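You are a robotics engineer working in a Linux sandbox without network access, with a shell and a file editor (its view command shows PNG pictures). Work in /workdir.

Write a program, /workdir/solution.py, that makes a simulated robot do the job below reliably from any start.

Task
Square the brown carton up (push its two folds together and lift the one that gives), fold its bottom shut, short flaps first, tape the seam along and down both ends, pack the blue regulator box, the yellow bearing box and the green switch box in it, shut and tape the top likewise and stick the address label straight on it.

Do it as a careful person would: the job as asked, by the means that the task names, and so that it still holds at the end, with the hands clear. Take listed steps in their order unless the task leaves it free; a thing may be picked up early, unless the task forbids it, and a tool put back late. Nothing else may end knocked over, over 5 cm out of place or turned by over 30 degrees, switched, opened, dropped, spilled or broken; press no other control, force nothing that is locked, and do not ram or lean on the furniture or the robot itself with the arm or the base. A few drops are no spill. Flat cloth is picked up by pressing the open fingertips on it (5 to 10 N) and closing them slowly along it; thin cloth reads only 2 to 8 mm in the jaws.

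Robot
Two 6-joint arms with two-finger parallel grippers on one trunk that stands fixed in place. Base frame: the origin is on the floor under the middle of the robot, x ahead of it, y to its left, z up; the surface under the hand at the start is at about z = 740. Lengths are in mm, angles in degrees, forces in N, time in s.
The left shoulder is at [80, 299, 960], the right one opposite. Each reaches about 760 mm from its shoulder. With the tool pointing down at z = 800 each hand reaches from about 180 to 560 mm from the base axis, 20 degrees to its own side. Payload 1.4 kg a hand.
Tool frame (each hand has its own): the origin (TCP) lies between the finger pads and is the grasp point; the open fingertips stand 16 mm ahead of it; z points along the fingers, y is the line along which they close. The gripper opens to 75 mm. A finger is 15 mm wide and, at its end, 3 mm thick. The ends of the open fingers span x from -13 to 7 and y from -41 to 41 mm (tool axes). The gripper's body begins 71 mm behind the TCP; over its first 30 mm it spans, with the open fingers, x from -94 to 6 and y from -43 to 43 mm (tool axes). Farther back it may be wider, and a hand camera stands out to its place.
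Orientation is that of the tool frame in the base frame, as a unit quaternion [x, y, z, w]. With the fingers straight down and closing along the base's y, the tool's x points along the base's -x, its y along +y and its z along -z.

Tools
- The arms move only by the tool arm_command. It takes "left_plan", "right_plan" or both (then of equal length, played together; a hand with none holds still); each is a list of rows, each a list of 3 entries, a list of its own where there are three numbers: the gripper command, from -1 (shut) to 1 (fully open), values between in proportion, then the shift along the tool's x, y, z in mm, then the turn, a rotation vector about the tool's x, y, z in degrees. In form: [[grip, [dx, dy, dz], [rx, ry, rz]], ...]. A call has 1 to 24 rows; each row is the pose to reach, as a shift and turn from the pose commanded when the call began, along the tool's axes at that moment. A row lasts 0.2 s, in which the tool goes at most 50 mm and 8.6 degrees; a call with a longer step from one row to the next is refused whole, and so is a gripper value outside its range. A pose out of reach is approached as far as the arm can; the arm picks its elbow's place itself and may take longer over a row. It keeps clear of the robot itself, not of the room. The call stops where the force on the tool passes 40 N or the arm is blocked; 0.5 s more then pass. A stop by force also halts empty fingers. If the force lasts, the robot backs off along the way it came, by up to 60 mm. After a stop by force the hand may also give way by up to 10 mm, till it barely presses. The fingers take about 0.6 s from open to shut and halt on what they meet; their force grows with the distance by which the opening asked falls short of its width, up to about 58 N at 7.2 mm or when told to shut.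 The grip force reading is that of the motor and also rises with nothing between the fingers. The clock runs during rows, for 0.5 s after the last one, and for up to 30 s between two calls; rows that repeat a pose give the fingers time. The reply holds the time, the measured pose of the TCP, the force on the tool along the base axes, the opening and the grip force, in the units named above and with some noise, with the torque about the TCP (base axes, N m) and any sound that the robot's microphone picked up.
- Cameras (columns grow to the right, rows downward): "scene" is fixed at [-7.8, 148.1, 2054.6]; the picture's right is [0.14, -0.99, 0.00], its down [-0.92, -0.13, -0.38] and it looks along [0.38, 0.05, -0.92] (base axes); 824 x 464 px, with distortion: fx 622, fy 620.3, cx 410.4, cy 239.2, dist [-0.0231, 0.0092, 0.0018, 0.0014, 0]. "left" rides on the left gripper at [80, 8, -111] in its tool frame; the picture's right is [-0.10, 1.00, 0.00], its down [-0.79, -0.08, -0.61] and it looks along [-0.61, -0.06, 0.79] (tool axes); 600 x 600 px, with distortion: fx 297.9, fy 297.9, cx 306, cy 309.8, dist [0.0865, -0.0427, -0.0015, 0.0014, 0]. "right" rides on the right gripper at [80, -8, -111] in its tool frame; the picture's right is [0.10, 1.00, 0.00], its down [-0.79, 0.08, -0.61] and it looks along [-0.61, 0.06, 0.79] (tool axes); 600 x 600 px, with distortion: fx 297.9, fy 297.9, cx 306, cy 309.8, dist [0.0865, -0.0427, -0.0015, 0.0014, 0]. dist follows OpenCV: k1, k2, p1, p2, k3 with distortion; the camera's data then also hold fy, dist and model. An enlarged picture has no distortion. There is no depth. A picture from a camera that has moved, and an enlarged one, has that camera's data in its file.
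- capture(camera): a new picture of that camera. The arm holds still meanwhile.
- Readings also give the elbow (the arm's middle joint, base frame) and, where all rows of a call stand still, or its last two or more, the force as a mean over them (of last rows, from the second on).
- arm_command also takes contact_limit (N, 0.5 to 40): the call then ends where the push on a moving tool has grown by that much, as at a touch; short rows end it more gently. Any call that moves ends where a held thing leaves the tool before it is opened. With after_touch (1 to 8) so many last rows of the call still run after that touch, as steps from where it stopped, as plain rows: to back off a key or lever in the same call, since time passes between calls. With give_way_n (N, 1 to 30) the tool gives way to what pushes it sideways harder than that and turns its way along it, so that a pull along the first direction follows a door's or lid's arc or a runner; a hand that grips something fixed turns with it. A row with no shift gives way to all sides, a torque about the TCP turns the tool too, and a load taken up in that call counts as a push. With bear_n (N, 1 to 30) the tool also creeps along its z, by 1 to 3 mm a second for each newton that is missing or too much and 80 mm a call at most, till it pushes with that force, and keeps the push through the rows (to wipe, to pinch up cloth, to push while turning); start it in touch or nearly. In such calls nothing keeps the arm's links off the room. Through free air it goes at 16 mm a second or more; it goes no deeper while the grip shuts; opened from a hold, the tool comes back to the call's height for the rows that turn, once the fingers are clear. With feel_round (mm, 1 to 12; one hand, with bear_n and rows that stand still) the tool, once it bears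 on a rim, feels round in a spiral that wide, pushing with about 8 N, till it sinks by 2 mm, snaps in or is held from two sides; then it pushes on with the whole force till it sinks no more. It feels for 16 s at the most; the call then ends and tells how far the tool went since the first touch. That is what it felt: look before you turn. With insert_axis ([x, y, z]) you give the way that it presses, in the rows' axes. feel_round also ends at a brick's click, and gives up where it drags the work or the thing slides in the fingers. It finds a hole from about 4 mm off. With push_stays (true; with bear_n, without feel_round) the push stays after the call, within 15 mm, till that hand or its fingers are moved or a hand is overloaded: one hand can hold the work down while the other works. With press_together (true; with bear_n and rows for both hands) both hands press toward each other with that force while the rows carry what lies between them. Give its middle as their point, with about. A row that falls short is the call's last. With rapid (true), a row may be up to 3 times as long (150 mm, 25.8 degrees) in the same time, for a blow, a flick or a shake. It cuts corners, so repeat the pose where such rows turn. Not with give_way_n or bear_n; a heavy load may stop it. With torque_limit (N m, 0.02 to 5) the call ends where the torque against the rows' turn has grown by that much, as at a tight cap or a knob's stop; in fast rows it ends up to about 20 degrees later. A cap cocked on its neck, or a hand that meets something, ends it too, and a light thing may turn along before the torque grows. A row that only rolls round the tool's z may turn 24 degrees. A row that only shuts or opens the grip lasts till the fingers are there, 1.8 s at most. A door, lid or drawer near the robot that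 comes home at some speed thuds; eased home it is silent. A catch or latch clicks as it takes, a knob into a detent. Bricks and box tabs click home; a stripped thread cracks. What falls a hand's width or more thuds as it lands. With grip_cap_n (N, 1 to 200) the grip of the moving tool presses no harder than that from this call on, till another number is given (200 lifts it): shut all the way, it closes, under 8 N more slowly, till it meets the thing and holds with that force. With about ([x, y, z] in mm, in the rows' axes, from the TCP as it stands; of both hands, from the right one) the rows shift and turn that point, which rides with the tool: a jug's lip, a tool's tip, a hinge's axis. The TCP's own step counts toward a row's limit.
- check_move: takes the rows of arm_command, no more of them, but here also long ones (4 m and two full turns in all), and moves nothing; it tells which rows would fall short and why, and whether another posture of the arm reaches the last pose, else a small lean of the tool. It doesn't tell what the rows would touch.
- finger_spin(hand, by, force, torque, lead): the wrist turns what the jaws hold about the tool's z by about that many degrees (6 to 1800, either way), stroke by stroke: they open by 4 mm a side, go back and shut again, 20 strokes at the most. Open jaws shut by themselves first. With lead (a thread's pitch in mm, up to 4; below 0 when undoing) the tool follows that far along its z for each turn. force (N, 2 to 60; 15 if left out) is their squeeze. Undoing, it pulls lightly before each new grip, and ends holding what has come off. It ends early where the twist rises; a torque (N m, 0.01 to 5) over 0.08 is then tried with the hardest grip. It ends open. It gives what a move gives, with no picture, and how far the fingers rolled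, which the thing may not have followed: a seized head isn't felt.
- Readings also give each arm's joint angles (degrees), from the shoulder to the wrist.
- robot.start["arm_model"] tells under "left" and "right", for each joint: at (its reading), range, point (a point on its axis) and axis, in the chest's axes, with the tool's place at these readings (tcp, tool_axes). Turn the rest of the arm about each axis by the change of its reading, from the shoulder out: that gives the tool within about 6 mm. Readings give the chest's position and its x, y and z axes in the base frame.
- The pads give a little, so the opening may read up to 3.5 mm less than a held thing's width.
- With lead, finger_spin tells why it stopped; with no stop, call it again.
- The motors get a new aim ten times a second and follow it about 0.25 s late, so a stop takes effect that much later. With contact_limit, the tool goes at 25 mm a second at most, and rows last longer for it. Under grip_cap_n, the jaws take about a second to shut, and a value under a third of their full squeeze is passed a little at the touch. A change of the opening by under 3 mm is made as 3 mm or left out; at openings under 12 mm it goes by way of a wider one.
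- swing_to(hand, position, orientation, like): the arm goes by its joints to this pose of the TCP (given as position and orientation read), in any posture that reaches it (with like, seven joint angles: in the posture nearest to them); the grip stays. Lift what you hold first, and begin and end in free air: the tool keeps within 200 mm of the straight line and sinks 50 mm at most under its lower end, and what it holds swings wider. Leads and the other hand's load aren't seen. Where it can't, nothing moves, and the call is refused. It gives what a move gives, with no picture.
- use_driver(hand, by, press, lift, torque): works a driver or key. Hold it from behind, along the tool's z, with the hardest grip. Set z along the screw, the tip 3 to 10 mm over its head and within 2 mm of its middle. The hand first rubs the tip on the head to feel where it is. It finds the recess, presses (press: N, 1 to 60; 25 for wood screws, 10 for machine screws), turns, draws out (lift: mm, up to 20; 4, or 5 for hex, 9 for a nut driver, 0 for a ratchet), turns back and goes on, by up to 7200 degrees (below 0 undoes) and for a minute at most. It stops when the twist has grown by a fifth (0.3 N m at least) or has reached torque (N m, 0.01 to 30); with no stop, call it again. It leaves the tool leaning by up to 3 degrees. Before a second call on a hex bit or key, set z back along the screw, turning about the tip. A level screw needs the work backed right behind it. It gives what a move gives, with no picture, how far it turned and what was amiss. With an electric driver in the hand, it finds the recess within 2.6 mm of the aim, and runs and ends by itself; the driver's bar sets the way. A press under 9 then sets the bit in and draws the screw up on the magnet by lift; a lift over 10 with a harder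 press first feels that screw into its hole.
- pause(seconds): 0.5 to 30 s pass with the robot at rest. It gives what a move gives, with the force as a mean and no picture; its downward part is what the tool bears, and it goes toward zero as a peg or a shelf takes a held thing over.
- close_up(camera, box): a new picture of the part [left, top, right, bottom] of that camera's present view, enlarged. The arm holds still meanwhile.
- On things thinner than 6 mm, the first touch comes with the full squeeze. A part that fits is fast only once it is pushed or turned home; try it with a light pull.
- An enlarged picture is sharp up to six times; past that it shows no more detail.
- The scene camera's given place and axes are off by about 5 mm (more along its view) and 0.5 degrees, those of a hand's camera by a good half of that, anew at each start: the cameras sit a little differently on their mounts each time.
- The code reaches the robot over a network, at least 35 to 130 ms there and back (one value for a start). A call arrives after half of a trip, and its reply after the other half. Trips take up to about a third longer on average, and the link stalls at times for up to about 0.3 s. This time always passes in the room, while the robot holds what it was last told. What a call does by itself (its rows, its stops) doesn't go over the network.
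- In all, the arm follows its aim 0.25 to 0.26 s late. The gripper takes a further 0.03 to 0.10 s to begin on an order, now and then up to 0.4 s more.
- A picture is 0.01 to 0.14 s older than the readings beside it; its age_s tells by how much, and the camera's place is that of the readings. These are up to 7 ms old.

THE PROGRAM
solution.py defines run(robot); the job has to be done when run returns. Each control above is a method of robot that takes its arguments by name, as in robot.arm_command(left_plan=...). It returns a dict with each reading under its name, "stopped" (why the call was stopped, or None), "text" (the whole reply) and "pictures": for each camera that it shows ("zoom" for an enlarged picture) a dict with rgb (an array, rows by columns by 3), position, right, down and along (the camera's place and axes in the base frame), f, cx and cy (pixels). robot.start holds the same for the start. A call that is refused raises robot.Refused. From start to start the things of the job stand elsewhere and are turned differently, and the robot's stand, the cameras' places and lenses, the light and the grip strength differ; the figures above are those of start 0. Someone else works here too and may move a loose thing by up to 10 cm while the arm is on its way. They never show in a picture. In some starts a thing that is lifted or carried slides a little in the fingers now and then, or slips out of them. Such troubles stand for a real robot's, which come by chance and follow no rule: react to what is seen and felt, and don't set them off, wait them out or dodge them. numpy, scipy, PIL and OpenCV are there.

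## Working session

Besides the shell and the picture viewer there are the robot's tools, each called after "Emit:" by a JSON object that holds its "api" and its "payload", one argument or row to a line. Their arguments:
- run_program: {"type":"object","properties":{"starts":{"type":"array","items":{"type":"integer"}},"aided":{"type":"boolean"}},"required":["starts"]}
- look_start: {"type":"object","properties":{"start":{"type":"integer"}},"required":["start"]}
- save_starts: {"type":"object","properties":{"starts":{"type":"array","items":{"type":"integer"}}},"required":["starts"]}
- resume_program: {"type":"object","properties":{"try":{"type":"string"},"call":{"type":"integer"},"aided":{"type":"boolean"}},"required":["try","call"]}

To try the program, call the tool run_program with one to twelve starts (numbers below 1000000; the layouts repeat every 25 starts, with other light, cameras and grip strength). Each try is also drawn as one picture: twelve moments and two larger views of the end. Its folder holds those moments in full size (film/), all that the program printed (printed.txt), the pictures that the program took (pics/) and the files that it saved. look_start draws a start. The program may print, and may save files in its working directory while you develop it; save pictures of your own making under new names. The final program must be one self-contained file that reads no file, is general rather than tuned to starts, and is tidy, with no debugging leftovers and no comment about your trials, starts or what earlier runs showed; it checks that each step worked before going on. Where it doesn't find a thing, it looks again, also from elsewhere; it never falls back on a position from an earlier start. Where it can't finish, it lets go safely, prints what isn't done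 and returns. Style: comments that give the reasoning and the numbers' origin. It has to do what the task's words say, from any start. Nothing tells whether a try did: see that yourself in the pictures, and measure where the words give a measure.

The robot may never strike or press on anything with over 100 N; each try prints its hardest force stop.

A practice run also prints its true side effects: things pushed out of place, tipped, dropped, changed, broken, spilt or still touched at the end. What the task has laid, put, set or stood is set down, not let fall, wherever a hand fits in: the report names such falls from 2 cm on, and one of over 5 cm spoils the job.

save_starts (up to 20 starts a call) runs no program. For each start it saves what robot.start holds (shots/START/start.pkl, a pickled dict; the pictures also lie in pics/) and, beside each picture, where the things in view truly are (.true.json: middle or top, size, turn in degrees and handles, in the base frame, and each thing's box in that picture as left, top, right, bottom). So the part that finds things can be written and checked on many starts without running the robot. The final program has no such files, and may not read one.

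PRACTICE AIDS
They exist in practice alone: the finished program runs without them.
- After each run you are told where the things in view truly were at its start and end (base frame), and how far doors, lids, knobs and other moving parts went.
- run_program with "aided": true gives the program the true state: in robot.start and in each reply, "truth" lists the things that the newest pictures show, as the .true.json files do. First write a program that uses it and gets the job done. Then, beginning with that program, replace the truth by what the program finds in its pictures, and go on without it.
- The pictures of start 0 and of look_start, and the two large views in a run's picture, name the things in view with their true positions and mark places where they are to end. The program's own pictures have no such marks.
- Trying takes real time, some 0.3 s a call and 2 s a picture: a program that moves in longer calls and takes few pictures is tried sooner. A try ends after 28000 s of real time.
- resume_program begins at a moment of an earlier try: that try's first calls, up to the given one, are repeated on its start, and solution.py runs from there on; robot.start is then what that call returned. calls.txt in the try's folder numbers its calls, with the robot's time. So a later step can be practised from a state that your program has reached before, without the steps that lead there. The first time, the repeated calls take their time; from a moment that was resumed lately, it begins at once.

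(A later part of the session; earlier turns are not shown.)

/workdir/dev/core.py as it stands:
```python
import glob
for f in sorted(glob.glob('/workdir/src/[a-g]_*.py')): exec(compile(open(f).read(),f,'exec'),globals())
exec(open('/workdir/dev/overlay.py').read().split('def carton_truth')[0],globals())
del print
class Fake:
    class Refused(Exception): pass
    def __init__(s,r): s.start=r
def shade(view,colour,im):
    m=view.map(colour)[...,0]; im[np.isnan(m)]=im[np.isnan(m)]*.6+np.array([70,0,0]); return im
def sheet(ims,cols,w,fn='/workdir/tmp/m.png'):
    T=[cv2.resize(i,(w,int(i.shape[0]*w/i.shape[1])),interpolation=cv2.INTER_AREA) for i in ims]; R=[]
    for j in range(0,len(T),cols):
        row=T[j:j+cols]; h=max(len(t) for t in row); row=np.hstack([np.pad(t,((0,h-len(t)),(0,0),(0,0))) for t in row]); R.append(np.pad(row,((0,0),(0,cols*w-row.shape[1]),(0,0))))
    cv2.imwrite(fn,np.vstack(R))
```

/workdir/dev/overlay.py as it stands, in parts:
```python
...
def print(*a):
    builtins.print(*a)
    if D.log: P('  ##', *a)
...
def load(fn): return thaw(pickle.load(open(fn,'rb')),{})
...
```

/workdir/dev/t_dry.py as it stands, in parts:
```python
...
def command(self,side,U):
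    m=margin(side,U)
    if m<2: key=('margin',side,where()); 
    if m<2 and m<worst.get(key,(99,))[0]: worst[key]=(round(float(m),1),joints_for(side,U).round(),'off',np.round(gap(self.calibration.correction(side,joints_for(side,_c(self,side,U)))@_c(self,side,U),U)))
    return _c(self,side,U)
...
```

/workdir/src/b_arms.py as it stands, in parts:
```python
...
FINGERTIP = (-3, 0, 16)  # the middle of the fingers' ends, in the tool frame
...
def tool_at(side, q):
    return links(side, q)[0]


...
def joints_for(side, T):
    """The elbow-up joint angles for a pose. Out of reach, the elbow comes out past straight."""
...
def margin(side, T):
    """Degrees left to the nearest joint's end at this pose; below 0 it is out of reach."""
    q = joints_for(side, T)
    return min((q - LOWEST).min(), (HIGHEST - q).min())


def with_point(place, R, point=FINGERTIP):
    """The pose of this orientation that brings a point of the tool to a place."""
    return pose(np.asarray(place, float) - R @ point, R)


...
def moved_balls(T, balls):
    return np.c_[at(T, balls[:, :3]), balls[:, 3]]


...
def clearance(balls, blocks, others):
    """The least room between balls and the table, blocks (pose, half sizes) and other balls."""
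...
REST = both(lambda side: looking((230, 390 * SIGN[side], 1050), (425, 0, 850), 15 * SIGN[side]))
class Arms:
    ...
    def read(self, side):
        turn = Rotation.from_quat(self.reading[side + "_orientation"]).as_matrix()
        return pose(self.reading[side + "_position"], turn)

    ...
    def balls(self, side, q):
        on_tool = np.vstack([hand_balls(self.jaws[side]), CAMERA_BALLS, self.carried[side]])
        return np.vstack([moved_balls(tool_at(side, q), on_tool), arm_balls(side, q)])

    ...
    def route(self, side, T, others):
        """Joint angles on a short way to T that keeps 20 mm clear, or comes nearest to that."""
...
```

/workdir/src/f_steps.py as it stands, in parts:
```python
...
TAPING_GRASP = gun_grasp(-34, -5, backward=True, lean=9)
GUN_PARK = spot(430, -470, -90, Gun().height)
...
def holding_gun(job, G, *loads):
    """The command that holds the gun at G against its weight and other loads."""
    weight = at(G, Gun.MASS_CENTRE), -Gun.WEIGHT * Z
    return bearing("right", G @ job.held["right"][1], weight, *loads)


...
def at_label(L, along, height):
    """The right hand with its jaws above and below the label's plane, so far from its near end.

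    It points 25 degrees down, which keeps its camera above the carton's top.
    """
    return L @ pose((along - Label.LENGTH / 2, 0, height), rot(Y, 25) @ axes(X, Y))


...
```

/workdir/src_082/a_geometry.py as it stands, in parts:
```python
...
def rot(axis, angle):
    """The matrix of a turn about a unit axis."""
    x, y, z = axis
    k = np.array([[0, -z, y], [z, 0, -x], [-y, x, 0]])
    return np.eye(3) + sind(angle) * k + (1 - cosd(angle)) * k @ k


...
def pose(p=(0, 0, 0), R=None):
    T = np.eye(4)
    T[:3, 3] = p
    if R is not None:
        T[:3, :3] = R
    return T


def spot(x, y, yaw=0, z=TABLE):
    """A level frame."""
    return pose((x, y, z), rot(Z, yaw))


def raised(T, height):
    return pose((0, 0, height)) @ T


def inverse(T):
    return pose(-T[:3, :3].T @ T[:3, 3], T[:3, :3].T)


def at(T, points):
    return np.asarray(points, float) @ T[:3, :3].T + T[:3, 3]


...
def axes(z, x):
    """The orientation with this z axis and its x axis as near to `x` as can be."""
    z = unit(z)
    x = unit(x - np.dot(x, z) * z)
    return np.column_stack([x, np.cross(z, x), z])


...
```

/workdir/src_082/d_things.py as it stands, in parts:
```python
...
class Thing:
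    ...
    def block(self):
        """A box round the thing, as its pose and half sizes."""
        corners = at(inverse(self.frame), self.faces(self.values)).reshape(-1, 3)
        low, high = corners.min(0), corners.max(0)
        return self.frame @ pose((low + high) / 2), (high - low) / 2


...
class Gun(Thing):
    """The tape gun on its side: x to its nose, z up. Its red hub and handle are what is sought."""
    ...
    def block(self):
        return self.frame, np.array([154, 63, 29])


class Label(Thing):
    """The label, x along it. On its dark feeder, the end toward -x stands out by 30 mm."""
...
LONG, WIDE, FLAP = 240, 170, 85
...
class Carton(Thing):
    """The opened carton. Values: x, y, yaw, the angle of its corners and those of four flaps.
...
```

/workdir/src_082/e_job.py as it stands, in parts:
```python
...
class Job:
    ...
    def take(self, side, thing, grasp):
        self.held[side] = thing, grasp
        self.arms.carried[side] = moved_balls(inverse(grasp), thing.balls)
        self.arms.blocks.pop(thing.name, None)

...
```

```bash
cd /workdir; cd tmp/dry; for f in $(grep -l "margin right 23" *.txt); do head -1 $f | cut -c1-62; grep "margin right 23" $f; done; echo; for f in $(grep -l "margin left 12:place\|margin left 8:stand_up:30[35] (-" *.txt); do head -1 $f | cut -c1-62; grep "margin left 12:place\|margin left 8:stand_up:30" $f; done; head -1 115.txt; tail -n 3 124.txt; for f in $(grep -l draw_nearer *.txt); do grep "draw_n" $f; tail -n 2 $f | head -1; done
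```

```text
layout 105 edge 330 C [453. 131.  28.] L [790. -55. -16.] gun 
margin right 23:peel_label:763 (-1.1, array([ 37.,  45.,  86.,  -4., 136., 119.]), 'off', array([1., 1.]))
layout 106 edge 331 C [535. 169.  11.] L [790. -61. -14.] gun 
margin right 23:peel_label:763 (1.2, array([ 36.,  43.,  90.,  -7., 134., 117.]), 'off', array([0., 0.]))
layout 109 edge 243 C [385. 151.  11.] L [688. -64. -18.] gun 
margin right 23:peel_label:754 (-0.0, array([ 38.,  43., 101., -14., 138., 118.]), 'off', array([0., 0.]))
margin right 23:peel_label:758 (-1.1, array([ 35.,  51.,  97., -21., 136., 119.]), 'off', array([1., 1.]))
margin right 23:peel_label:763 (-11.8, array([ 46.,  32., 108.,  -3., 144., 130.]), 'off', array([ 9., 12.]))
layout 111 edge 363 C [484. 162.  28.] L [790. -65. -16.] gun 
margin right 23:peel_label:763 (-0.3, array([ 36.,  44.,  89.,  -5., 135., 118.]), 'off', array([0., 0.]))
layout 112 edge 262 C [420. 193. -10.] L [750. -41. -18.] gun 
margin right 23:peel_label:754 (-0.0, array([ 36.,  55.,  77.,  -3., 137., 118.]), 'off', array([0., 0.]))
margin right 23:peel_label:758 (-0.6, array([ 34.,  63.,  71.,  -7., 136., 119.]), 'off', array([1., 1.]))
margin right 23:peel_label:763 (-9.3, array([ 43.,  44.,  87.,   3., 142., 127.]), 'off', array([7., 9.]))
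layout 113 edge 308 C [420. 183.  -4.] L [771. -87. -22.] gun 
margin right 23:peel_label:754 (-0.0, array([ 32.,  56.,  76.,  -3., 137., 118.]), 'off', array([0., 0.]))
margin right 23:peel_label:758 (0.1, array([ 30.,  64.,  70.,  -7., 135., 118.]), 'off', array([0., 0.]))
margin right 23:peel_label:763 (-8.3, array([ 38.,  44.,  87.,   2., 142., 126.]), 'off', array([6., 8.]))
layout 116 edge 364 C [507. 135.   2.] L [757. -57. -14.] gun 
margin right 23:peel_label:763 (-0.5, array([ 38.,  38.,  99., -10., 136., 119.]), 'off', array([0., 1.]))
layout 117 edge 351 C [535. 134.  -3.] L [790. -78. -22.] gun 
margin right 23:peel_label:754 (-0.0, array([ 31.,  61.,  65.,   2., 137., 118.]), 'off', array([0., 0.]))
margin right 23:peel_label:758 (-0.0, array([ 30.,  69.,  59.,  -1., 135., 118.]), 'off', array([0., 0.]))
margin right 23:peel_label:763 (-8.1, array([ 38.,  48.,  79.,   6., 142., 126.]), 'off', array([6., 8.]))
layout 118 edge 295 C [414. 130.  28.] L [722. -48. -24.] gun 
margin right 23:peel_label:754 (-0.0, array([ 39.,  54.,  77.,   4., 144., 118.]), 'off', array([0., 0.]))
margin right 23:peel_label:758 (-8.6, array([ 37.,  61.,  74.,  -2., 142., 127.]), 'off', array([7., 9.]))
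margin right 23:peel_label:759 (-4.4, array([ 33.,  66.,  64.,  -1., 139., 122.]), 'off', array([4., 4.]))
margin right 23:peel_label:763 (-21.3, array([ 46.,  45.,  82.,  16., 148., 139.]), 'off', array([16., 21.]))
margin right 23:peel_label:749 (0.8, array([ 46.,  41.,  85.,  16., 148., 117.]), 'off', array([0., 0.]))
layout 120 edge 354 C [460. 189.  27.] L [790. -71. -25.] gun 
margin right 23:peel_label:754 (-0.0, array([ 33.,  66.,  55.,  11., 141., 118.]), 'off', array([0., 0.]))
margin right 23:peel_label:758 (-4.5, array([ 31.,  74.,  48.,   8., 139., 123.]), 'off', array([4., 5.]))
margin right 23:peel_label:759 (-15.9, array([ 28.,  91.,  13.,  23., 136., 119.]), 'off', array([9., 1.]))
margin right 23:peel_label:763 (-14.2, array([ 40.,  54.,  67.,  17., 145., 132.]), 'off', array([11., 14.]))
layout 124 edge 357 C [488. 260.  -3.] L [784.  29. -19.] gun 
margin right 23:peel_label:754 (-0.0, array([ 40.,  82.,  29.,  27., 141., 118.]), 'off', array([0., 0.]))
margin right 23:peel_label:758 (-19.7, array([ 38.,  91.,   9.,  26., 139., 123.]), 'off', array([25.,  5.]))
margin right 23:peel_label:759 (-22.8, array([ 34.,  91.,   6.,  23., 137., 120.]), 'off', array([36.,  2.]))
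margin right 23:back_off:146 (-2.0, array([ 37.,  74.,  45.,  10., 138., 120.]), 'off', array([2., 2.]))
layout 126 edge 239 C [410. 186.  11.] L [661. -72. -11.] gun 
margin right 23:peel_label:763 (-2.6, array([ 44.,  22., 126., -19., 138., 121.]), 'off', array([2., 3.]))
layout 131 edge 234 C [382. 132.  13.] L [704. -83. -19.] gun 
margin right 23:peel_label:754 (-0.0, array([ 35.,  44.,  99., -14., 137., 118.]), 'off', array([0., 0.]))
margin right 23:peel_label:758 (-0.5, array([ 33.,  52.,  95., -20., 136., 119.]), 'off', array([1., 1.]))
margin right 23:peel_label:763 (-10.7, array([ 43.,  33., 106.,  -4., 143., 129.]), 'off', array([ 8., 11.]))

layout 102 edge 346 C [474. 242.   5.] L [790.   6.  -1.] gun 
margin left 8:stand_up:303 (-2.1, array([ 37.,  56.,  27.,  77., 113., -42.]), 'off', array([1., 0.]))
margin left 8:stand_up:305 (-16.7, array([ 35.,  62.,  12.,  84., 113., -44.]), 'off', array([12.,  0.]))
margin left 12:place:353 (-6.7, array([ 12.,  61.,  22.,  77.,  39., -45.]), 'off', array([3., 0.]))
layout 106 edge 331 C [535. 169.  11.] L [790. -61. -14.] gun 
margin left 8:stand_up:305 (-2.1, array([ 36.,  55.,  27.,  78., 113., -43.]), 'off', array([2., 0.]))
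layout 108 edge 342 C [440. 205.  -7.] L [754. -70.  -3.] gun 
margin left 8:stand_up:305 (-16.0, array([ 36.,  62.,  13.,  84., 113., -43.]), 'off', array([9., 0.]))
margin left 12:place:353 (1.0, array([ 12.,  57.,  30.,  73.,  39., -45.]), 'off', array([0., 0.]))
layout 111 edge 363 C [484. 162.  28.] L [790. -65. -16.] gun 
margin left 8:stand_up:303 (-17.1, array([ 35.,  63.,  12.,  83., 113., -44.]), 'off', array([13.,  0.]))
margin left 8:stand_up:305 (-19.7, array([ 34.,  63.,   9.,  83., 112., -45.]), 'off', array([23.,  0.]))
margin left 12:place:353 (-18.6, array([ 12.,  66.,  10.,  80.,  38., -45.]), 'off', array([19.,  0.]))
layout 116 edge 364 C [507. 135.   2.] L [757. -57. -14.] gun 
margin left 8:stand_up:303 (-17.2, array([ 35.,  63.,  12.,  83., 113., -44.]), 'off', array([14.,  0.]))
margin left 8:stand_up:305 (-19.8, array([ 34.,  63.,   9.,  83., 112., -45.]), 'off', array([24.,  0.]))
margin left 12:place:353 (-18.7, array([ 12.,  66.,  10.,  80.,  38., -45.]), 'off', array([20.,  0.]))
layout 117 edge 351 C [535. 134.  -3.] L [790. -78. -22.] gun 
margin left 8:stand_up:303 (-13.0, array([ 36.,  62.,  16.,  83., 113., -43.]), 'off', array([5., 0.]))
margin left 8:stand_up:305 (-17.5, array([ 35.,  62.,  11.,  83., 113., -44.]), 'off', array([15.,  0.]))
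margin left 12:place:353 (-15.7, array([ 12.,  65.,  13.,  81.,  38., -45.]), 'off', array([8., 0.]))
layout 120 edge 354 C [460. 189.  27.] L [790. -71. -25.] gun 
margin left 8:stand_up:303 (-15.5, array([ 36.,  63.,  13.,  83., 113., -43.]), 'off', array([7., 0.]))
margin left 8:stand_up:305 (-18.1, array([ 35.,  63.,  11.,  83., 112., -44.]), 'off', array([17.,  0.]))
margin left 12:place:353 (-16.5, array([ 12.,  65.,  12.,  81.,  38., -45.]), 'off', array([11.,  0.]))
layout 124 edge 357 C [488. 260.  -3.] L [784.  29. -19.] gun 
margin left 8:stand_up:303 (-15.9, array([ 36.,  63.,  13.,  83., 113., -43.]), 'off', array([9., 0.]))
margin left 8:stand_up:305 (-18.5, array([ 35.,  63.,  10.,  83., 112., -44.]), 'off', array([19.,  0.]))
margin left 12:place:353 (-17.0, array([ 12.,  65.,  12.,  81.,  38., -45.]), 'off', array([13.,  0.]))
layout 115 edge 224 C [358. 193. -12.] L [695. -93.  21.] gun [ 442. -247.    8.] [609. 353. -75.] [ 595.  155. -141.] [ 516.  347. -163.]
margin right 23:back_off:146 (-2.0, array([ 37.,  74.,  45.,  10., 138., 120.]), 'off', array([2., 2.]))
124 b[477 547 103]:t25c0 b[477 547 103]:t25c0 b[411 400 180]:t0c0 place[417. 139.] y[571 487 130]:t0c-5 g[725 202  72]:none place[457. -38.] g[725 202  72]:none g[626 216  72]:t0c15 g[626 216  72]:t0c15 g[411 400 180]:t0c0 place[417. 139.]
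robot time 1160.2
margin left 15:draw_nearer:660 (-0.0, array([-21.,  84.,  29.,  33.,  90.,   0.]), 'off', array([0., 0.]))
room left 15:draw_nearer:660 table (-15, 32, 33)
margin left 15:draw_nearer:662 (-25.3, array([-21.,  87.,   3.,  29.,  90.,   0.]), 'off', array([46.,  0.]))
100 b[706 548 -47]:none b[706 548 -47]:none b[613 512 -47]:none b[613 512 -47]:none b[521 472 -47]:none b[521 472 -47]:none b[443 409 -47]:t0c0 place[395. 100.] y[667 420 170]:t-40c0 y[667 420 170]:t-40c0 y[381 360 180]:t0c0 g[562 491   1]:t-15c0 g[562 491   1]:t-15c0 g[381 360   0]:t0c0
margin left 15:draw_nearer:660 (-0.0, array([-13.,  83.,  29.,  33.,  90.,   0.]), 'off', array([0., 0.]))
room left 15:draw_nearer:660 blue r (-28, 28, 29)
margin left 15:draw_nearer:662 (-18.9, array([-13.,  87.,  10.,  29.,  90.,   0.]), 'off', array([21.,  0.]))
103 b[707 452 -49]:none b[707 452 -49]:none b[610 429 -49]:t0c-10 place[395. 100.] y[ 441  509 -161]:t25c0 y[ 441  509 -161]:t25c0 y[373 360 -90]:t0c0 g[714 198  33]:none place[425. -42.] g[714 198  33]:t-55c-5 g[373 360   0]:t0c0 place[395. 100.]
margin left 17:draw_nearer:662 (-16.3, array([-2., 88., 12., 28., 90.,  0.]), 'off', array([10.,  0.]))
105 b[398 439 141]:t0c0 place[395. 100.] y[ 670  233 -150]:t-40c0 place[430. -10.] y[ 670  233 -150]:t-40c0 y[384 360 180]:t0c0 place[395. 100.] g[725 323  88]:none g[725 323  88]:none g[625 319  88]:t0c-15
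margin left 15:draw_nearer:660 (0.0, array([-20.,  84.,  29.,  32.,  90.,  -0.]), 'off', array([0., 0.]))
room left 15:draw_nearer:660 table (-18, 32, 33)
margin left 15:draw_nearer:662 (-31.7, array([-20.,  88.,  -3.,  29.,  90.,   0.]), 'off', array([71.,  0.]))
111 b[725 540   0]:none b[725 540   0]:none b[631 506   0]:t-35c5 b[631 506   0]:t-35c5 b[418 420   0]:t0c0 place[423. 151.] y[672 430 177]:t-40c0 y[672 430 177]:t-40c0 y[418 420 180]:t0c0 g[649 276 125]:t-40c0 place[463. -10.] g[649 276 125]:t-40c0 g[418 420 180]:t0c0 place[423. 151.]
room left 15:draw_nearer:660 beyond (-10, 24, 25)
117 b[524 545 -12]:none b[524 545 -12]:none b[456 471 -12]:t0c0 place[411. 129.] y[725 386 -78]:t-50c0 y[725 386 -78]:t-50c0 y[406 400 -90]:t0c0 g[725 281 133]:t-55c10 place[451. -10.] g[725 281 133]:t-55c10 g[406 400 180]:t0c0 place[411. 129.]
margin left 17:draw_nearer:662 (-0.5, array([-16.,  81.,  28.,  21.,  90.,  -0.]), 'off', array([1., 0.]))
123 b[ 555  460 -133]:t-15c0 b[ 555  460 -133]:t-15c0 b[350 360 180]:t0c0 place[395. 100.] y[686 279 142]:t-45c0 place[425. -10.] y[686 279 142]:t-45c0 y[350 360 180]:t0c0 place[395. 100.] g[687 483 -43]:none g[687 483 -43]:none g[591 455 -43]:t0c-5
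margin left 17:draw_nearer:660 (0.0, array([ 8., 82., 29., 30., 90.,  0.]), 'off', array([0., 0.]))
room left 17:draw_nearer:660 green  (-22, 28, 29)
margin left 17:draw_nearer:662 (-18.1, array([ 8., 88., 11., 28., 90., -0.]), 'off', array([17.,  0.]))
124 b[477 547 103]:t25c0 b[477 547 103]:t25c0 b[411 400 180]:t0c0 place[417. 139.] y[571 487 130]:t0c-5 g[725 202  72]:none place[457. -38.] g[725 202  72]:none g[626 216  72]:t0c15 g[626 216  72]:t0c15 g[411 400 180]:t0c0 place[417. 139.]
room left 15:draw_nearer:660 beyond (4, 20, 22)
128 b[588 522 154]:none b[588 522 154]:none b[500 474 154]:t0c0 place[395. 100.] y[641 257 -66]:t15c-5 place[425. -10.] y[641 257 -66]:t15c-5 y[350 360 180]:t0c0 place[395. 100.] g[542 421  49]:t0c-10
```

```bash
cd /workdir; cat > tmp/t_lab.py <<'EOF'
exec(open('/workdir/dev/core.py').read())
def al(L,a,h,flip,skew): return at_label(L,a,h)@pose(R=rot(Y,skew)@rot(Z,180*flip))
peel=((-63,60),(-40,19),(3,19),(-33,22),(-73,27),(-113,37),(-133,100)); stick=((22,110),(22,85),(11,50),(0,10),(-55,40),(-170,100))
opts=[(f,s) for f in (0,1) for s in (-30,-20,-10,0,10,20,30)]
print(' '*22,*[f'{f}/{s:3d}' for f,s in opts])
S=spot(405,230,0,845)@pose((-FLAP/2,0,0),rot(Z,90))
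print('stick'.ljust(22),*[f"{min(margin('right',al(S,*p,*o)) for p in stick):5.0f}" for o in opts])
for v in [(640,-60,0),(640,-60,-28),(640,-60,28),(690,40,0),(740,0,-15),(740,0,-28),(740,0,28),(780,-52,0),(780,-52,-28),(780,-52,28),(784,29,-19),(690,-90,-28),(740,40,0)]:
    L=Label(v).frame; print(str(v).ljust(22),*[f"{min(margin('right',al(L,*p,*o)) for p in peel):5.0f}" for o in opts])
EOF
python3 tmp/t_lab.py
```

```text
                       0/-30 0/-20 0/-10 0/  0 0/ 10 0/ 20 0/ 30 1/-30 1/-20 1/-10 1/  0 1/ 10 1/ 20 1/ 30
stick                     34    41    41    32    25    21   -20    11     7     2    -8   -22   -45   -52
(640, -60, 0)            -29    -9     2     9    13    16    18    20    26    34    44    43    35    28
(640, -60, -28)          -44   -59   -62   -44   -25   -12    -3   -52   -38   -26    10    28    34    43
(640, -60, 28)            28    28    29    33    36    38    33    32    30    29    27    24    20    15
(690, 40, 0)             -37   -16    -3     5     9    13    14   -36   -25   -16    21    36    43    42
(740, 0, -15)            -60   -43   -22    -9    -1     5     8   -58   -45   -34   -25   -17    16    30
(740, 0, -28)            -58   -60   -57   -34   -18    -8    -1   -79   -65   -51   -39   -29   -21     2
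(740, 0, 28)              29    30    31    32    31    17   -16    17    30    29    27    26    23    20
(780, -52, 0)            -15     6    11    15    18    20    21   -35   -26   -19     6    23    32    36
(780, -52, -28)          -62   -61   -41   -22   -10    -2     3   -76   -61   -48   -38   -29   -21    -5
(780, -52, 28)            32    33    32    25    10   -18   -25    11    25    25    24    21    19    14
(784, 29, -19)           -62   -51   -31   -23   -17    -2     5   -78   -64   -52   -42   -33   -26   -20
(690, -90, -28)          -57   -60   -51   -30   -14    -5     1   -54   -39   -25    -2    31    40    49
(740, 40, 0)             -26    -8     2     8    12    14    16   -44   -34   -25   -18    10    25    33
```

```bash
cd /workdir; grep -n STEP runs/082_start54/log.txt | sed -n 14,24p; cat > tmp/t_gunway.py <<'EOF'
exec(open('/workdir/dev/core.py').read())
st=load('runs/082_start54/mark0305.pkl'); job=st['job']; arms=job.arms
for H in (None,845):
  c=job.expected[0]
  if H: c=Carton(c.values,other_end=90,taped=True)
  S=c.frame; seam=S[:3,1]; print(S[:3,3])
  arms.blocks.pop('carton',None); arms.blocks['expected']=c.block()
  job.take('right',job.gun,TAPING_GRASP); arms.jaws['right']=0
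  place=at(S,(5,0,70)); G=with_point(place,axes(np.cross(Z,seam),-Z),Gun.ROLLER)
  arms.aim['right']=arms.command('right',holding_gun(job,G))
  way=arms.route('right',holding_gun(job,raised(GUN_PARK,45)),arms.balls('left',joints_for('left',REST['left'])))
  for q in way:
    T=tool_at('right',q); g=T@inverse(TAPING_GRASP)
    print(at(T,FINGERTIP).round(),'roller in carton',at(inverse(S)@g,Gun.ROLLER).round(),round(clearance(moved_balls(g,Gun.balls),[c.block()],np.zeros((1,4)))),'nose',g[:3,0].round(1))
EOF
python3 tmp/t_gunway.py
```

```text
92:STEP 160 t=274 [8] stand_up  #0
103:STEP 174 t=302 [8] stand_up  #1
106:STEP 180 t=311 [9] fold_short_flaps  #0
112:STEP 190 t=340 [9] fold_short_flaps  #1
115:STEP 195 t=347 [10] fold_long_flap ['near'] #0
123:STEP 206 t=364 [10] place [440, -30, 10, 125, 15] #1
133:STEP 223 t=398 [10] fold_long_flap ['near'] #1
136:STEP 229 t=407 [11] fold_long_flap ['far'] #0
144:STEP 240 t=432 [11] fold_long_flap ['far'] #1
147:STEP 245 t=440 [12] tape  #0
155:STEP 256 t=456 [12] place [425, -50, 17] #1
[423.6 -52.4 928.5]
[ 471.  -90. 1201.] roller in carton [ 30. -22.  95.] 70 nose [ 0.1 -0.  -1. ]
[ 482. -102. 1182.] roller in carton [ 28. -53.  74.] 50 nose [ 0.1 -0.1 -1. ]
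[ 492. -115. 1163.] roller in carton [ 23. -83.  56.] 32 nose [ 0.  -0.2 -1. ]
[ 500. -129. 1144.] roller in carton [  17. -113.   40.] 16 nose [-0.  -0.3 -1. ]
[ 508. -144. 1126.] roller in carton [   9. -142.   26.] 10 nose [-0.1 -0.4 -0.9]
[ 514. -159. 1107.] roller in carton [  -0. -171.   14.] 25 nose [-0.1 -0.5 -0.9]
[ 519. -175. 1089.] roller in carton [ -11. -199.    4.] 50 nose [-0.1 -0.5 -0.8]
[ 523. -191. 1072.] roller in carton [ -22. -226.   -4.] 76 nose [-0.2 -0.6 -0.8]
[ 526. -208. 1055.] roller in carton [ -33. -252.  -10.] 92 nose [-0.2 -0.7 -0.7]
[ 528. -224. 1038.] roller in carton [ -45. -277.  -16.] 101 nose [-0.2 -0.7 -0.6]
[ 529. -241. 1021.] roller in carton [ -56. -301.  -20.] 111 nose [-0.3 -0.8 -0.6]
[ 528. -258. 1005.] roller in carton [ -68. -324.  -23.] 108 nose [-0.3 -0.8 -0.5]
[ 527. -274.  989.] roller in carton [ -79. -345.  -25.] 100 nose [-0.3 -0.8 -0.4]
[ 525. -291.  973.] roller in carton [ -90. -366.  -27.] 87 nose [-0.3 -0.9 -0.4]
[ 521. -307.  958.] roller in carton [-100. -385.  -29.] 76 nose [-0.3 -0.9 -0.3]
[ 517. -322.  943.] roller in carton [-110. -404.  -30.] 71 nose [-0.3 -0.9 -0.2]
[ 511. -338.  928.] roller in carton [-119. -422.  -32.] 72 nose [-0.3 -0.9 -0.2]
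[ 505. -353.  914.] roller in carton [-128. -438.  -34.] 77 nose [-0.3 -1.  -0.1]
[ 498. -367.  900.] roller in carton [-136. -454.  -37.] 86 nose [-0.3 -1.  -0.1]
[ 490. -381.  886.] roller in carton [-143. -469.  -41.] 96 nose [-0.2 -1.  -0. ]
[ 481. -394.  872.] roller in carton [-150. -483.  -46.] 104 nose [-0.2 -1.   0. ]
[ 471. -406.  859.] roller in carton [-157. -496.  -52.] 91 nose [-0.2 -1.   0. ]
[ 460. -418.  846.] roller in carton [-164. -509.  -59.] 78 nose [-0.1 -1.   0.1]
[ 449. -429.  833.] roller in carton [-170. -520.  -68.] 64 nose [-0.1 -1.   0.1]
[ 437. -438.  821.] roller in carton [-177. -530.  -78.] 50 nose [-0.  -1.   0.1]
[ 425. -447.  808.] roller in carton [-184. -540.  -89.] 36 nose [-0.  -1.   0.1]
[423.6 -52.4 845. ]
[ 473.  -88. 1121.] roller in carton [ 32. -22.  98.] 73 nose [ 0.1 -0.  -1. ]
[ 482. -102. 1105.] roller in carton [ 28. -53.  80.] 56 nose [ 0.1 -0.1 -1. ]
[ 490. -116. 1089.] roller in carton [ 22. -83.  65.] 41 nose [ 0.  -0.2 -1. ]
[ 497. -131. 1073.] roller in carton [  14. -114.   53.] 29 nose [-0.  -0.3 -1. ]
[ 504. -146. 1058.] roller in carton [   4. -143.   42.] 24 nose [-0.1 -0.4 -0.9]
[ 509. -162. 1043.] roller in carton [  -6. -172.   34.] 36 nose [-0.1 -0.5 -0.9]
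[ 513. -178. 1029.] roller in carton [ -18. -200.   27.] 57 nose [-0.1 -0.5 -0.8]
[ 516. -195. 1014.] roller in carton [ -30. -227.   22.] 80 nose [-0.2 -0.6 -0.8]
[ 518. -211. 1000.] roller in carton [ -42. -253.   19.] 100 nose [-0.2 -0.7 -0.7]
[ 519. -228.  987.] roller in carton [ -54. -278.   17.] 98 nose [-0.2 -0.7 -0.6]
[ 519. -244.  974.] roller in carton [ -67. -301.   17.] 97 nose [-0.3 -0.8 -0.6]
[ 518. -261.  961.] roller in carton [ -78. -324.   17.] 97 nose [-0.3 -0.8 -0.5]
[ 516. -277.  948.] roller in carton [ -90. -345.   18.] 98 nose [-0.3 -0.8 -0.4]
[ 514. -293.  936.] roller in carton [-101. -365.   19.] 99 nose [-0.3 -0.9 -0.4]
[ 510. -309.  924.] roller in carton [-111. -384.   21.] 101 nose [-0.3 -0.9 -0.3]
[ 506. -324.  913.] roller in carton [-120. -403.   23.] 102 nose [-0.3 -0.9 -0.2]
[ 501. -339.  901.] roller in carton [-129. -420.   24.] 102 nose [-0.3 -0.9 -0.2]
[ 495. -353.  890.] roller in carton [-137. -436.   25.] 100 nose [-0.3 -1.  -0.1]
[ 489. -367.  879.] roller in carton [-144. -452.   25.] 100 nose [-0.3 -1.  -0.1]
[ 482. -381.  868.] roller in carton [-151. -467.   25.] 98 nose [-0.2 -1.  -0. ]
[ 474. -394.  858.] roller in carton [-157. -481.   23.] 89 nose [-0.2 -1.   0. ]
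[ 465. -406.  847.] roller in carton [-163. -494.   20.] 80 nose [-0.2 -1.   0. ]
[ 456. -417.  837.] roller in carton [-168. -507.   16.] 69 nose [-0.1 -1.   0.1]
[ 446. -428.  827.] roller in carton [-173. -519.   10.] 59 nose [-0.1 -1.   0.1]
[ 436. -438.  818.] roller in carton [-179. -530.    3.] 47 nose [-0.  -1.   0.1]
[ 425. -447.  808.] roller in carton [-184. -540.   -5.] 36 nose [-0.  -1.   0.1]
```

```bash
cd /workdir; for d in runs/079_* runs/08[12]_*; do awk -v d=$d '/!!/{h=$0; next} {if(h!="" && $2 !~ /run_gun/) print d, $2, substr(h,1,100); h=""}' $d/log.txt; done | awk '{k=$2; sub(/:.*/,"",k); $1=substr($1,6); print k,$0}' | grep -v "^##" | sort | cut -c1-150 | awk '{c[$1]++; if(c[$1]<=14) print}' | head -90
```

```text
back_off 079_start29 back_off:1172 !! 306 heard: snap
fold_long_flap 079_start29 fold_long_flap:1637 !! 744 stopped in row 23 (left hand): the arm was blocked (hand on something outside); the comm
fold_long_flap 079_start44 fold_long_flap:1637 !! 615 stopped in row 23 (left hand): the arm was blocked (hand on something outside); the comm
fold_long_flap 079_start47 fold_long_flap:1637 !! 631 stopped in row 24 (right hand): the arm was blocked (hand on something outside); the com
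fold_long_flap 079_start47 fold_long_flap:1637 !! 646 stopped in row 24 (left hand): the arm was blocked (hand on something outside); the comm
fold_long_flap 079_start47 fold_long_flap:1637 !! 659 stopped in row 24 (left hand): the arm was blocked (hand on something outside); the comm
fold_long_flap 079_start47 fold_long_flap:1637 !! 672 stopped in row 24 (left hand): the arm was blocked (hand on something outside); the comm
fold_long_flap 079_start47 fold_long_flap:1637 !! 685 stopped in row 24 (left hand): the arm was blocked (hand on something outside); the comm
fold_long_flap 079_start47 fold_long_flap:1637 !! 699 stopped in row 24 (left hand): the arm was blocked (hand on something outside); the comm
fold_long_flap 081_start32 fold_long_flap:1668 !! 654 stopped in row 23 (left hand): the arm was blocked (hand on something outside); the comm
fold_long_flap 082_start67 fold_long_flap:1671 !! 612 stopped in row 24 (left hand): the arm was blocked (hand on something outside); the comm
fold_long_flap 082_start72 fold_long_flap:1671 !! 630 stopped in row 23 (left hand): the arm was blocked (hand on something outside); the comm
fold_short_flaps 079_start27 fold_short_flaps:1611 !! 629 the left forearm leant on something, up to 4 N
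fold_short_flaps 079_start27 fold_short_flaps:1612 !! 630 the left forearm leant on something, up to 5 N
fold_short_flaps 079_start29 fold_short_flaps:1611 !! 694 the left forearm leant on something, up to 4 N
fold_short_flaps 079_start34 fold_short_flaps:1611 !! 576 the left forearm leant on something, up to 6 N
fold_short_flaps 079_start36 fold_short_flaps:1611 !! 573 the left forearm leant on something, up to 6 N
fold_short_flaps 079_start38 fold_short_flaps:1611 !! 174 the right forearm leant on something, up to 6 N
fold_short_flaps 079_start38 fold_short_flaps:1611 !! 547 the left forearm leant on something, up to 5 N
fold_short_flaps 079_start38 fold_short_flaps:1612 !! 549 the left forearm leant on something, up to 4 N
fold_short_flaps 079_start44 fold_short_flaps:1611 !! 173 the right forearm leant on something, up to 5 N
fold_short_flaps 079_start44 fold_short_flaps:1611 !! 565 the left forearm leant on something, up to 5 N
fold_short_flaps 079_start44 fold_short_flaps:1612 !! 566 the left forearm leant on something, up to 5 N
fold_short_flaps 079_start47 fold_short_flaps:1611 !! 598 the left forearm leant on something, up to 5 N
fold_short_flaps 081_start25 fold_short_flaps:1635 !! 173 the right forearm leant on something, up to 4 N
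fold_short_flaps 081_start25 fold_short_flaps:1635 !! 559 the left forearm leant on something, up to 6 N
grip 079_start34 grip:1262 !! 493 the left forearm leant on something, up to 7 N
grip 079_start34 grip:1263 !! 494 the left forearm leant on something, up to 7 N
grip 079_start47 grip:1262 !! 504 stopped in row 3 (left hand): the force on the tool passed its limit at 40 N (the readin
grip 081_start35 grip:1274 !! 531 stopped in row 1 (left hand): the force on the tool passed its limit at 40 N (the readin
let_go 079_start29 let_go:1159 !! 996 right hand out of reach, approached as far as the arm can: row 1 (row 1: the arm can't t
let_go 082_start63 let_go:1173 !! 291 right hand out of reach, approached as far as the arm can: row 1 (row 1: the arm can't t
let_go 082_start69 let_go:1173 !! 548 the left forearm leant on something, up to 5 N
pack 079_start29 pack:1827 !! 593 stopped in row 1 (left hand): the held thing left the tool; the commanded pose is now th
peel_label 079_start34 peel_label:1864 !! 829 stopped in row 2 (right hand): the force on the tool passed its limit at 40 N (the readi
peel_label 081_start30 peel_label:1953 !! 930 stopped in row 1 (right hand): the force on the tool passed its limit at 40 N (the readi
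put_gun 079_start29 put_gun:1276 !! 374 heard: rip, snap
put_gun 079_start29 put_gun:1276 !! 471 heard: rip, snap
put_gun 079_start36 put_gun:1276 !! 289 heard: rip, snap
put_gun 079_start45 put_gun:1276 !! 304 heard: rip, snap
put_gun 079_start45 put_gun:1276 !! 402 heard: rip, snap
put_gun 081_start25 put_gun:1288 !! 288 heard: rip, snap
put_gun 081_start25 put_gun:1288 !! 385 heard: rip, snap
put_gun 081_start28 put_gun:1288 !! 302 heard: rip, snap
put_gun 081_start28 put_gun:1288 !! 399 heard: rip, snap
put_gun 081_start30 put_gun:1288 !! 302 heard: rip, snap
put_gun 081_start30 put_gun:1288 !! 466 heard: rip, snap
put_gun 081_start31 put_gun:1288 !! 301 heard: rip, snap
put_gun 081_start31 put_gun:1288 !! 397 heard: rip, snap
put_gun 081_start32 put_gun:1288 !! 288 heard: rip, snap
take_gun 082_start65 take_gun:1286 !! 380 stopped in row 4 (right hand): the held thing left the tool; the commanded pose is now t
```

```bash
cd /workdir; for d in runs/08[12]_*; do awk -v d=$d '/!!/{h=$0; next} {if(h!="" && $2 ~ /put_gun/) printf "%s ", substr(h,9,24); h=""} END{print d}' $d/log.txt; done; echo; for d in runs/08[12]_*; do awk -v d=$d '/!!/{h=$0; next} {if(h!="" && $2 !~ /run_gun|put_gun/) print substr(d,6), $2, substr(h,9,110); h=""}' $d/log.txt; done | sed 's/[0-9]* N.*//' | awk '{k=$2; for(i=4;i<=12;i++) k=k" "$i; c[k]++} END{for(k in c) print c[k],k}' | sort -k2; grep -h "!!" runs/08[12]_*/log.txt | grep -o "leant on something, up to [0-9]* N" | sort | uniq -c;  for d in runs/08[12]_*; do awk -v d=$d '/!!/{h=$0; next} {if(h!="" && $2 ~ /run_gun/) print $2, substr(h,13,90); h=""}' $d/log.txt; done | sed 's/\(rip, \)\+/rip.., /' | sort | uniq -c | sort -k2,2 -k1nr | head -50
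```

```text
288 heard: rip, snap 385 heard: rip, snap runs/081_start25
runs/081_start26
302 heard: rip, snap 399 heard: rip, snap runs/081_start28
302 heard: rip, snap 466 heard: rip, snap runs/081_start30
301 heard: rip, snap 397 heard: rip, snap runs/081_start31
288 heard: rip, snap 385 heard: rip, snap runs/081_start32
297 heard: rip, snap 401 heard: rip, snap runs/081_start33
288 heard: rip, snap runs/081_start35
303 heard: rip, snap runs/081_start37
288 heard: rip, snap runs/081_start39
runs/081_start46
293 heard: rip, snap 390 heard: rip, snap runs/081_start48
288 heard: rip, snap runs/082_start52
302 heard: rip, snap, th runs/082_start54
400 heard: rip, snap runs/082_start59
288 heard: rip, snap 385 heard: rip, snap runs/082_start61
runs/082_start63
301 heard: rip, snap 429 heard: rip, snap runs/082_start65
299 heard: rip, snap 403 heard: rip, snap runs/082_start66
runs/082_start67
288 heard: rip, snap runs/082_start69
303 heard: rip, snap 400 heard: rip, snap runs/082_start70
runs/082_start72
286 heard: rip, snap 383 heard: rip, snap runs/082_start74

1 fold_long_flap:1668 stopped in row 23 (left hand): the arm was
1 fold_long_flap:1671 stopped in row 23 (left hand): the arm was
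1 fold_long_flap:1671 stopped in row 24 (left hand): the arm was
12 fold_short_flaps:1635 the left forearm leant on something, up to 
7 fold_short_flaps:1635 the right forearm leant on something, up to 
11 fold_short_flaps:1638 the left forearm leant on something, up to 
6 fold_short_flaps:1638 the right forearm leant on something, up to 
7 fold_short_flaps:1639 the left forearm leant on something, up to 
7 fold_short_flaps:1642 the left forearm leant on something, up to 
1 grip:1274 stopped in row 1 (left hand): the force on
1 let_go:1173 right hand out of reach, approached as far as
1 let_go:1173 the left forearm leant on something, up to 
1 peel_label:1953 stopped in row 1 (right hand): the force on
1 take_gun:1286 stopped in row 4 (right hand): the held thing
     18 leant on something, up to 4 N
     21 leant on something, up to 5 N
     13 leant on something, up to 6 N
      6 leant on something, up to 7 N
      3 leant on something, up to 8 N
      1 leant on something, up to 9 N
      1 run_gun:1723 stopped in row 8 (right hand): the held thing left the tool; the commanded pose is now the
     24 run_gun:1724 heard: rip
     24 run_gun:1726 heard: rip
     19 run_gun:1726 heard: rip.., snap, rip
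      5 run_gun:1726 heard: snap, rip
     22 run_gun:1727 heard: rip
     23 run_gun:1729 heard: rip
     20 run_gun:1729 heard: rip.., snap, rip
      3 run_gun:1729 heard: snap, rip
     50 run_gun:1734 heard: rip
     46 run_gun:1737 heard: rip
     46 run_gun:1737 heard: rip.., rip
     42 run_gun:1740 heard: rip.., rip
      1 run_gun:1740 heard: rip
     46 run_gun:1744 heard: rip.., rip
      2 run_gun:1744 heard: snap
     36 run_gun:1746 heard: rip.., snap
     12 run_gun:1746 heard: snap
      1 run_gun:1746 heard: rip
     42 run_gun:1747 heard: rip.., rip
      4 run_gun:1747 heard: snap
     29 run_gun:1749 heard: rip.., snap
     14 run_gun:1749 heard: snap
```

```bash
cd /workdir; for d in runs/08[12]_*; do awk -v d=$d 'BEGIN{printf "%s ", substr(d,6)} /!!/{h=$0; next} /take_gun/{printf " | "} {if($2 ~ /run_gun/) {s=h; sub(/.*heard: /,"",s); gsub(/rip/,"r",s); gsub(/snap/,"S",s); gsub(/[, ]/,"",s); if(h=="") s="."; printf "%s ", substr(s,1,6)}; h=""} END{print ""}' $d/log.txt; done; grep -n "run_gun" -A1 runs/082_start52/log.txt | sed -n 1,200p | cut -c1-130 | tail -42
```

```text
081_start25  |  | . . . r r . . . rrr . . rrr rS .  | . . . r r . . . rrr . . rrr rS .  | . . r rSr r . . . rrr . . rrr S .  | . . r rSr r . . . rrr . . rrr rS .  | 
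081_start26  |  | . . . r . r . . rrr . . rrr rS .  | . . . r . r . . rrr . . rrr rS .  | . . r rSr r . . . rrr . . rrr rS .  | . . r rSr r . . . . . . S rS .  | 
081_start28  |  | . . . r . r . . rrr . . rrr S .  | . . . r r . . r rr . . rrr rS .  | . . r rSr r . . . rrr . . rr rS .  | . . r rSr r . . . rrr . . rrr rS .  | 
081_start30  |  | . . . r r . . . r . . S rS .  | . . . . . . . . . . .  |  | . . . r r . . . rrr . . rrr rS .  | . . r rSr r . . . rrr . . rrr rS .  | . . r rSr r . . . rrr . . rrr rS .  | 
081_start31  |  | . . . r r . . rr . . rrr S .  | . . . r r . . rrr . . rrr rS .  | . . r Sr r . . rrr . . rrr S .  | . . r Sr r . . rr . . rr S .  | 
081_start32  |  | . . . r . r . . rrr . . rrr rS .  | . . . r r . . . rrr . . rrr rS .  | . . r rSr r . . . rrr . . rrr rS .  | . . r rSr r . . . rrr . . rrr rS .  | 
081_start33  |  | . . . r r . . . rrr . . rrr rS .  | . . . r r . . . rrr . . rrr rS .  | . . r rSr r . . . rrr . . rrr S .  | . . r rSr r . . r rr . . rrr rS .  | 
081_start35  |  | . . . r r . . . rrr . . rrr rS .  | . . . r r . . rrr . . rrr rS .  | . . r Sr r . . . rrr . . rrr S .  | . . r Sr . . . rrr . . rrr rS .  | 
081_start37  |  | . . . r r . . . rrr . . rrr rS .  | . . . r r . . . rrr . . rrr rS .  | . . r rSr r . . rrr . . rrr S .  | . . r rSr r . . . rrr . . rrr rS .  | 
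081_start39  |  | . . . r r . . . rrr . . rrr S .  | . . . r r . . . rrr . . rrr S .  | . . r rSr r . . . rrr . . rrr S .  | . . r rSr r . . r rr . . rrr rS .  | 
081_start46  |  | . . . r r . . . rrr . . rrr rS .  | . . . r r . . . rrr . . rrr rS .  | . . r Sr r . . . rrr . . rr rS .  | . . r rSr r . . . rrr . . rr rS .  | 
081_start48  |  | . . . r r . . . rrr . . rrr rS .  | . . . r r . . . rrr . . rrr S .  | . . r rSr r . . . rrr . . rrr rS .  | . . r rSr r . . . rrr . . rrr rS .  | 
082_start52  |  | . . . r r . . . rrr . . rrr rS .  | . . . r r . . . rrr . . rrr S .  | . . r rSr r . . rrr . . rrr S .  | . . r rSr r . . . rrr . . rrr rS .  | 
082_start54  |  | . . . r . . r . rrr . . rrr rS . 
082_start59  |  | . . . r r . . . rr . . rr S .  | . . . r r . . . rr . r rr S .  | . . r rSr r . . . rr . . rr S .  | . . r rSr r . . . rrr . . rrr S .  | 
082_start61  |  | . . . r r . . . rrr . . rrr rS .  | . . . r r . . . rrr . . rrr S .  | . . r rSr r . . . rr . . rrr S .  | . . r rSr r . . rrr . . rrr rS .  | 
082_start63  |  | . . . r r . . . rrr . . rrr rS .  | . . . r r . . r rr . . rrr S .  | . . r rSr r . . . rrr . . rrr rS .  | . . r rSr r . . . rrr . . rrr rS .  | 
082_start65  |  | . . . r r . . rrr . . rrr rS .  |  | . . . r r . . . rrr . . rrr rS .  | . . r Sr r . . rrr . . rrr rS .  | . . . . . . . . . . .  | . . r Sr r . . rrr . . rrr rS .  | 
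082_start66  |  | . . . r r . . . rrr . . rrr rS .  | . . . r r . . . rrr . . rrr S .  | . . r rSr r . . rrr . . rrr S .  | . . r rSr r . . rrr . . rrr S .  | 
082_start67  |  | . . . r r . . . rrr . . rrr rS .  | . . . r . r . . . . . S rS .  | !!661s  |  | . . . rSr . r . . . . . . S . .  | . . r rSr r . . . rrr . . rrr rS .  | . . r rSr r . . . rrr . . rrr rS .  | 
082_start69  |  | . . . r . . . . rrr . . rrr rS .  | . . . r . r . . rrr . . rrr rS .  | . . . . . . . . r rSr . r . . rr . . rrr rS .  | . . r rSr . r . . rrr . . rrr rS . 
082_start70  |  | . . . r . r . . rrr . . rrr rS .  | . . . r . . . . . . . S . .  | . . r rSr r . . . rrr . . rrr rS .  | . . r rSr . r . . r . . S . .  | 
082_start72  |  | . . . r . r . . rrr . . rr rS .  | . . . r r . . . rr . . rrr S .  | . . r rSr r . . rr . . rr S .  | . . r rSr r . . . rrr . . rr rS .  | 
082_start74  |  | . . . r r . . . rrr . . rrr rS .  | . . . r r . . . rrr . . rrr rS .  | . . r Sr r . . rrr . . rrr rS .  | . . r rSr r . . rrr . . rrr rS .  | 
550:    697 run_gun:1747 r tip[ 428   36 1038] e[ 5 -1 18] r[ 4 -2 -1] F[-2 -5  1] o21.7
551-         roller [ 8.3 97.6 14.6]
--
553:    699 run_gun:1749 r tip[ 415   78 1010] e[ 2  5 13] r[ 3 -1  0] F[-2 -2  2] o21.7
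554-         roller [  2.9 141.5 -12.9]
555:    700 run_gun:1751 r tip[ 459  -73 1096] e[ -1   0 -40] r[-4  6  0] F[ 3  4 -6] o21.7
556-         roller [12.7  3.5 74.5]
--
614:    782 run_gun:1723 r tip[ 523 -280 1031] e[ -4  -3 -42] r[ 1  8 -1] F[ 2 -2 -5] o22.0
615-         roller [  10.1 -181.    20.3]
616:    783 run_gun:1726 r tip[ 517 -263  953] e[ -9  -1 -33] r[0 7 0] F[-1 -0  0] o22.0
617-         roller [  10.7 -164.2  -58.6]
--
619:    784 run_gun:1727 r tip[ 508 -236  945] e[  2 -28 -31] r[-6  4 -6] F[ 2 -5 -4] o22.0
620-         roller [   6.2 -131.3  -64.5]
--
622:    785 run_gun:1729 r tip[ 506 -233  992] e[  7 -38 -34] r[-8  3 -8] F[ 2 -6 -8] o22.0
623-         roller [   5.2 -129.5  -17.8]
--
625:    787 run_gun:1737 r tip[ 506 -234  998] e[  3 -30 -38] r[-6  4 -6] F[-1 -4 -8] o22.0
626-         roller [   5.4 -130.4  -11.9]
627:    788 run_gun:1737 r tip[ 507 -234 1005] e[  1 -24 -39] r[-5  5 -5] F[ 2 -4 -3] o22.0
628-         roller [   5.7 -131.    -5.2]
629:    789 run_gun:1737 r tip[ 508 -232 1014] e[ -1 -17 -39] r[-4  5 -3] F[ 2 -2 -7] o22.0
630-         roller [   8.2 -130.     3.6]
631:    790 run_gun:1737 r tip[ 506 -229 1020] e[ -4  -8 -41] r[-2  6 -2] F[ 1 -1 -7] o22.0
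632-         roller [   7.7 -124.1   11. ]
--
634:    791 run_gun:1740 r tip[ 467 -104 1036] e[ 5 -2 16] r[ 2 -3 -1] F[ 1 -2  2] o22.0
635-         roller [  6.8 -47.1  12.2]
636:    792 run_gun:1745 l tip[401  28 889] e[-0 -1 -5] r[ 1 -0  0] F[ 4 -4  0] o56.1
637-         roller [  7.1 -45.9  12.5]
638:    793 run_gun:1746 l tip[ 289  251 1029] e[ 2  0 -0] r[ 0 -0  0] F[ 2 -1  1] o56.1
639-         roller [  7.  -45.8  12.5]
--
641:    794 run_gun:1747 r tip[ 427   37 1038] e[ 5  0 18] r[ 3 -2 -1] F[-2 -5  1] o22.0
642-         roller [ 7.4 98.8 14.5]
--
644:    796 run_gun:1749 r tip[ 415   76 1013] e[ 2  4 17] r[ 4 -1  0] F[-1 -3  4] o22.0
645-         roller [  4.5 140.7  -9.9]
646:    797 run_gun:1751 r tip[ 463  -72 1096] e[ -1  -0 -41] r[-4  6  0] F[ 6  4 -2] o21.7
647-         roller [13.3  1.8 74.4]
```

```bash
cd /workdir; cat dev/tapes.py | head -40; grep -n "tape (\|STEP.*tape" runs/082_start70/log.txt runs/082_start67/log.txt | cut -c1-110
```

```text
# tapes.py RUN... : rectified right wall / top / left wall at each tape check
import sys,re
exec(open('/workdir/dev/core.py').read())
def checks(run):
    last=None; out=[]
    for l in open(f'/workdir/runs/{run}/log.txt'):
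        m=re.match(r'  see (\d+) Carton\S* \S+ s=\S+ \[(.*?)\]',l)
        if m: last=(int(m[1]),np.array(m[2].split(),float))
        if l.startswith(('  tape [','  tape (')) and (not out or out[-1][0]!=last[0]): out.append((*last,l.strip().replace('np.','').replace('_','')))
    return out
def get(run,n,v):
    d=load(f'/workdir/runs/{run}/v{n:04d}.pkl'); c=[m for m in d['models'] if m.taped][0]; c.values=v
    return c,d['views']
if __name__=='__main__':
  ims=[]
  for run in sys.argv[1:]:
    run,_,sel=run.partition(':'); C=checks(run)
    for k,(n,v,res) in enumerate(C):
        if sel and str(k) not in sel.split(','): continue
        c,views=get(run,n,v); S=c.frame; W={w.camera:w for w in views}
        def rect(w,P):
            if w is None: return np.zeros(P.shape[:2]+(3,),np.uint8)
            return np.nan_to_num(sample(w.rgb.astype(np.float32),w.project(at(S,P))))[...,::-1].astype(np.uint8)
        a,d=np.meshgrid(np.arange(-60,60.),np.arange(-10,100.))
        wall=lambda s: np.dstack([a,0*a+s*HALF_LENGTH,-d])
        u,x=np.meshgrid(np.arange(135,-135.,-1),np.arange(55,-55.,-1)); top=np.dstack([x,u,0*u])
        im=np.hstack([rect(W.get('right'),wall(-1)),rect(W.get('left'),wall(1))]+[rect(W.get(k),top) for k in('scene','right','left')])
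        cv2.putText(im,f'{run[-2:]} {n} {res[5:]}',(245,12),0,.45,(255,255,255),1); ims.append(im)
  cv2.imwrite('/workdir/tmp/m.png',np.vstack(ims)); print(len(ims))
runs/082_start70/log.txt:148:STEP 246 t=433 [12] tape  #0
runs/082_start70/log.txt:216:STEP 308 t=535 [12] tape  #1
runs/082_start70/log.txt:219:  tape (np.True_, np.True_, np.False_)
runs/082_start70/log.txt:220:  tape (np.True_, np.True_, np.False_)
runs/082_start70/log.txt:304:STEP 405 t=707 [12] tape  #2
runs/082_start70/log.txt:307:  tape (np.True_, np.True_, np.True_)
runs/082_start70/log.txt:308:  tape (np.True_, np.True_, np.True_)
runs/082_start70/log.txt:483:STEP 648 t=1097 [21] tape  #0
runs/082_start70/log.txt:551:STEP 710 t=1201 [21] tape  #1
runs/082_start70/log.txt:554:  tape (np.True_, np.True_, np.False_)
runs/082_start70/log.txt:555:  tape (np.True_, np.True_, np.False_)
runs/082_start70/log.txt:641:STEP 807 t=1375 [21] tape  #2
runs/082_start70/log.txt:644:  tape (np.True_, np.True_, np.True_)
runs/082_start70/log.txt:645:  tape (np.True_, np.True_, np.True_)
runs/082_start67/log.txt:142:STEP 228 t=424 [12] tape  #0
runs/082_start67/log.txt:209:STEP 290 t=533 [12] tape  #1
runs/082_start67/log.txt:212:  tape (np.True_, np.True_, np.False_)
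runs/082_start67/log.txt:213:  tape (np.True_, np.True_, np.False_)
runs/082_start67/log.txt:300:STEP 387 t=712 [12] tape  #2
runs/082_start67/log.txt:303:  tape (np.True_, np.True_, np.True_)
runs/082_start67/log.txt:304:  tape (np.True_, np.True_, np.True_)
runs/082_start67/log.txt:480:STEP 621 t=1125 [21] tape  #0
runs/082_start67/log.txt:518:STEP 665 t=1190 [21] tape  #1
runs/082_start67/log.txt:592:STEP 738 t=1314 [21] tape  #2
runs/082_start67/log.txt:663:STEP 805 t=1431 [21] tape  #3
runs/082_start67/log.txt:666:  tape (np.True_, np.True_, np.False_)
runs/082_start67/log.txt:667:  tape (np.True_, np.True_, np.False_)
runs/082_start67/log.txt:754:STEP 902 t=1610 [21] tape  #4
runs/082_start67/log.txt:757:  tape (np.True_, np.True_, np.True_)
runs/082_start67/log.txt:758:  tape (np.True_, np.True_, np.True_)
```

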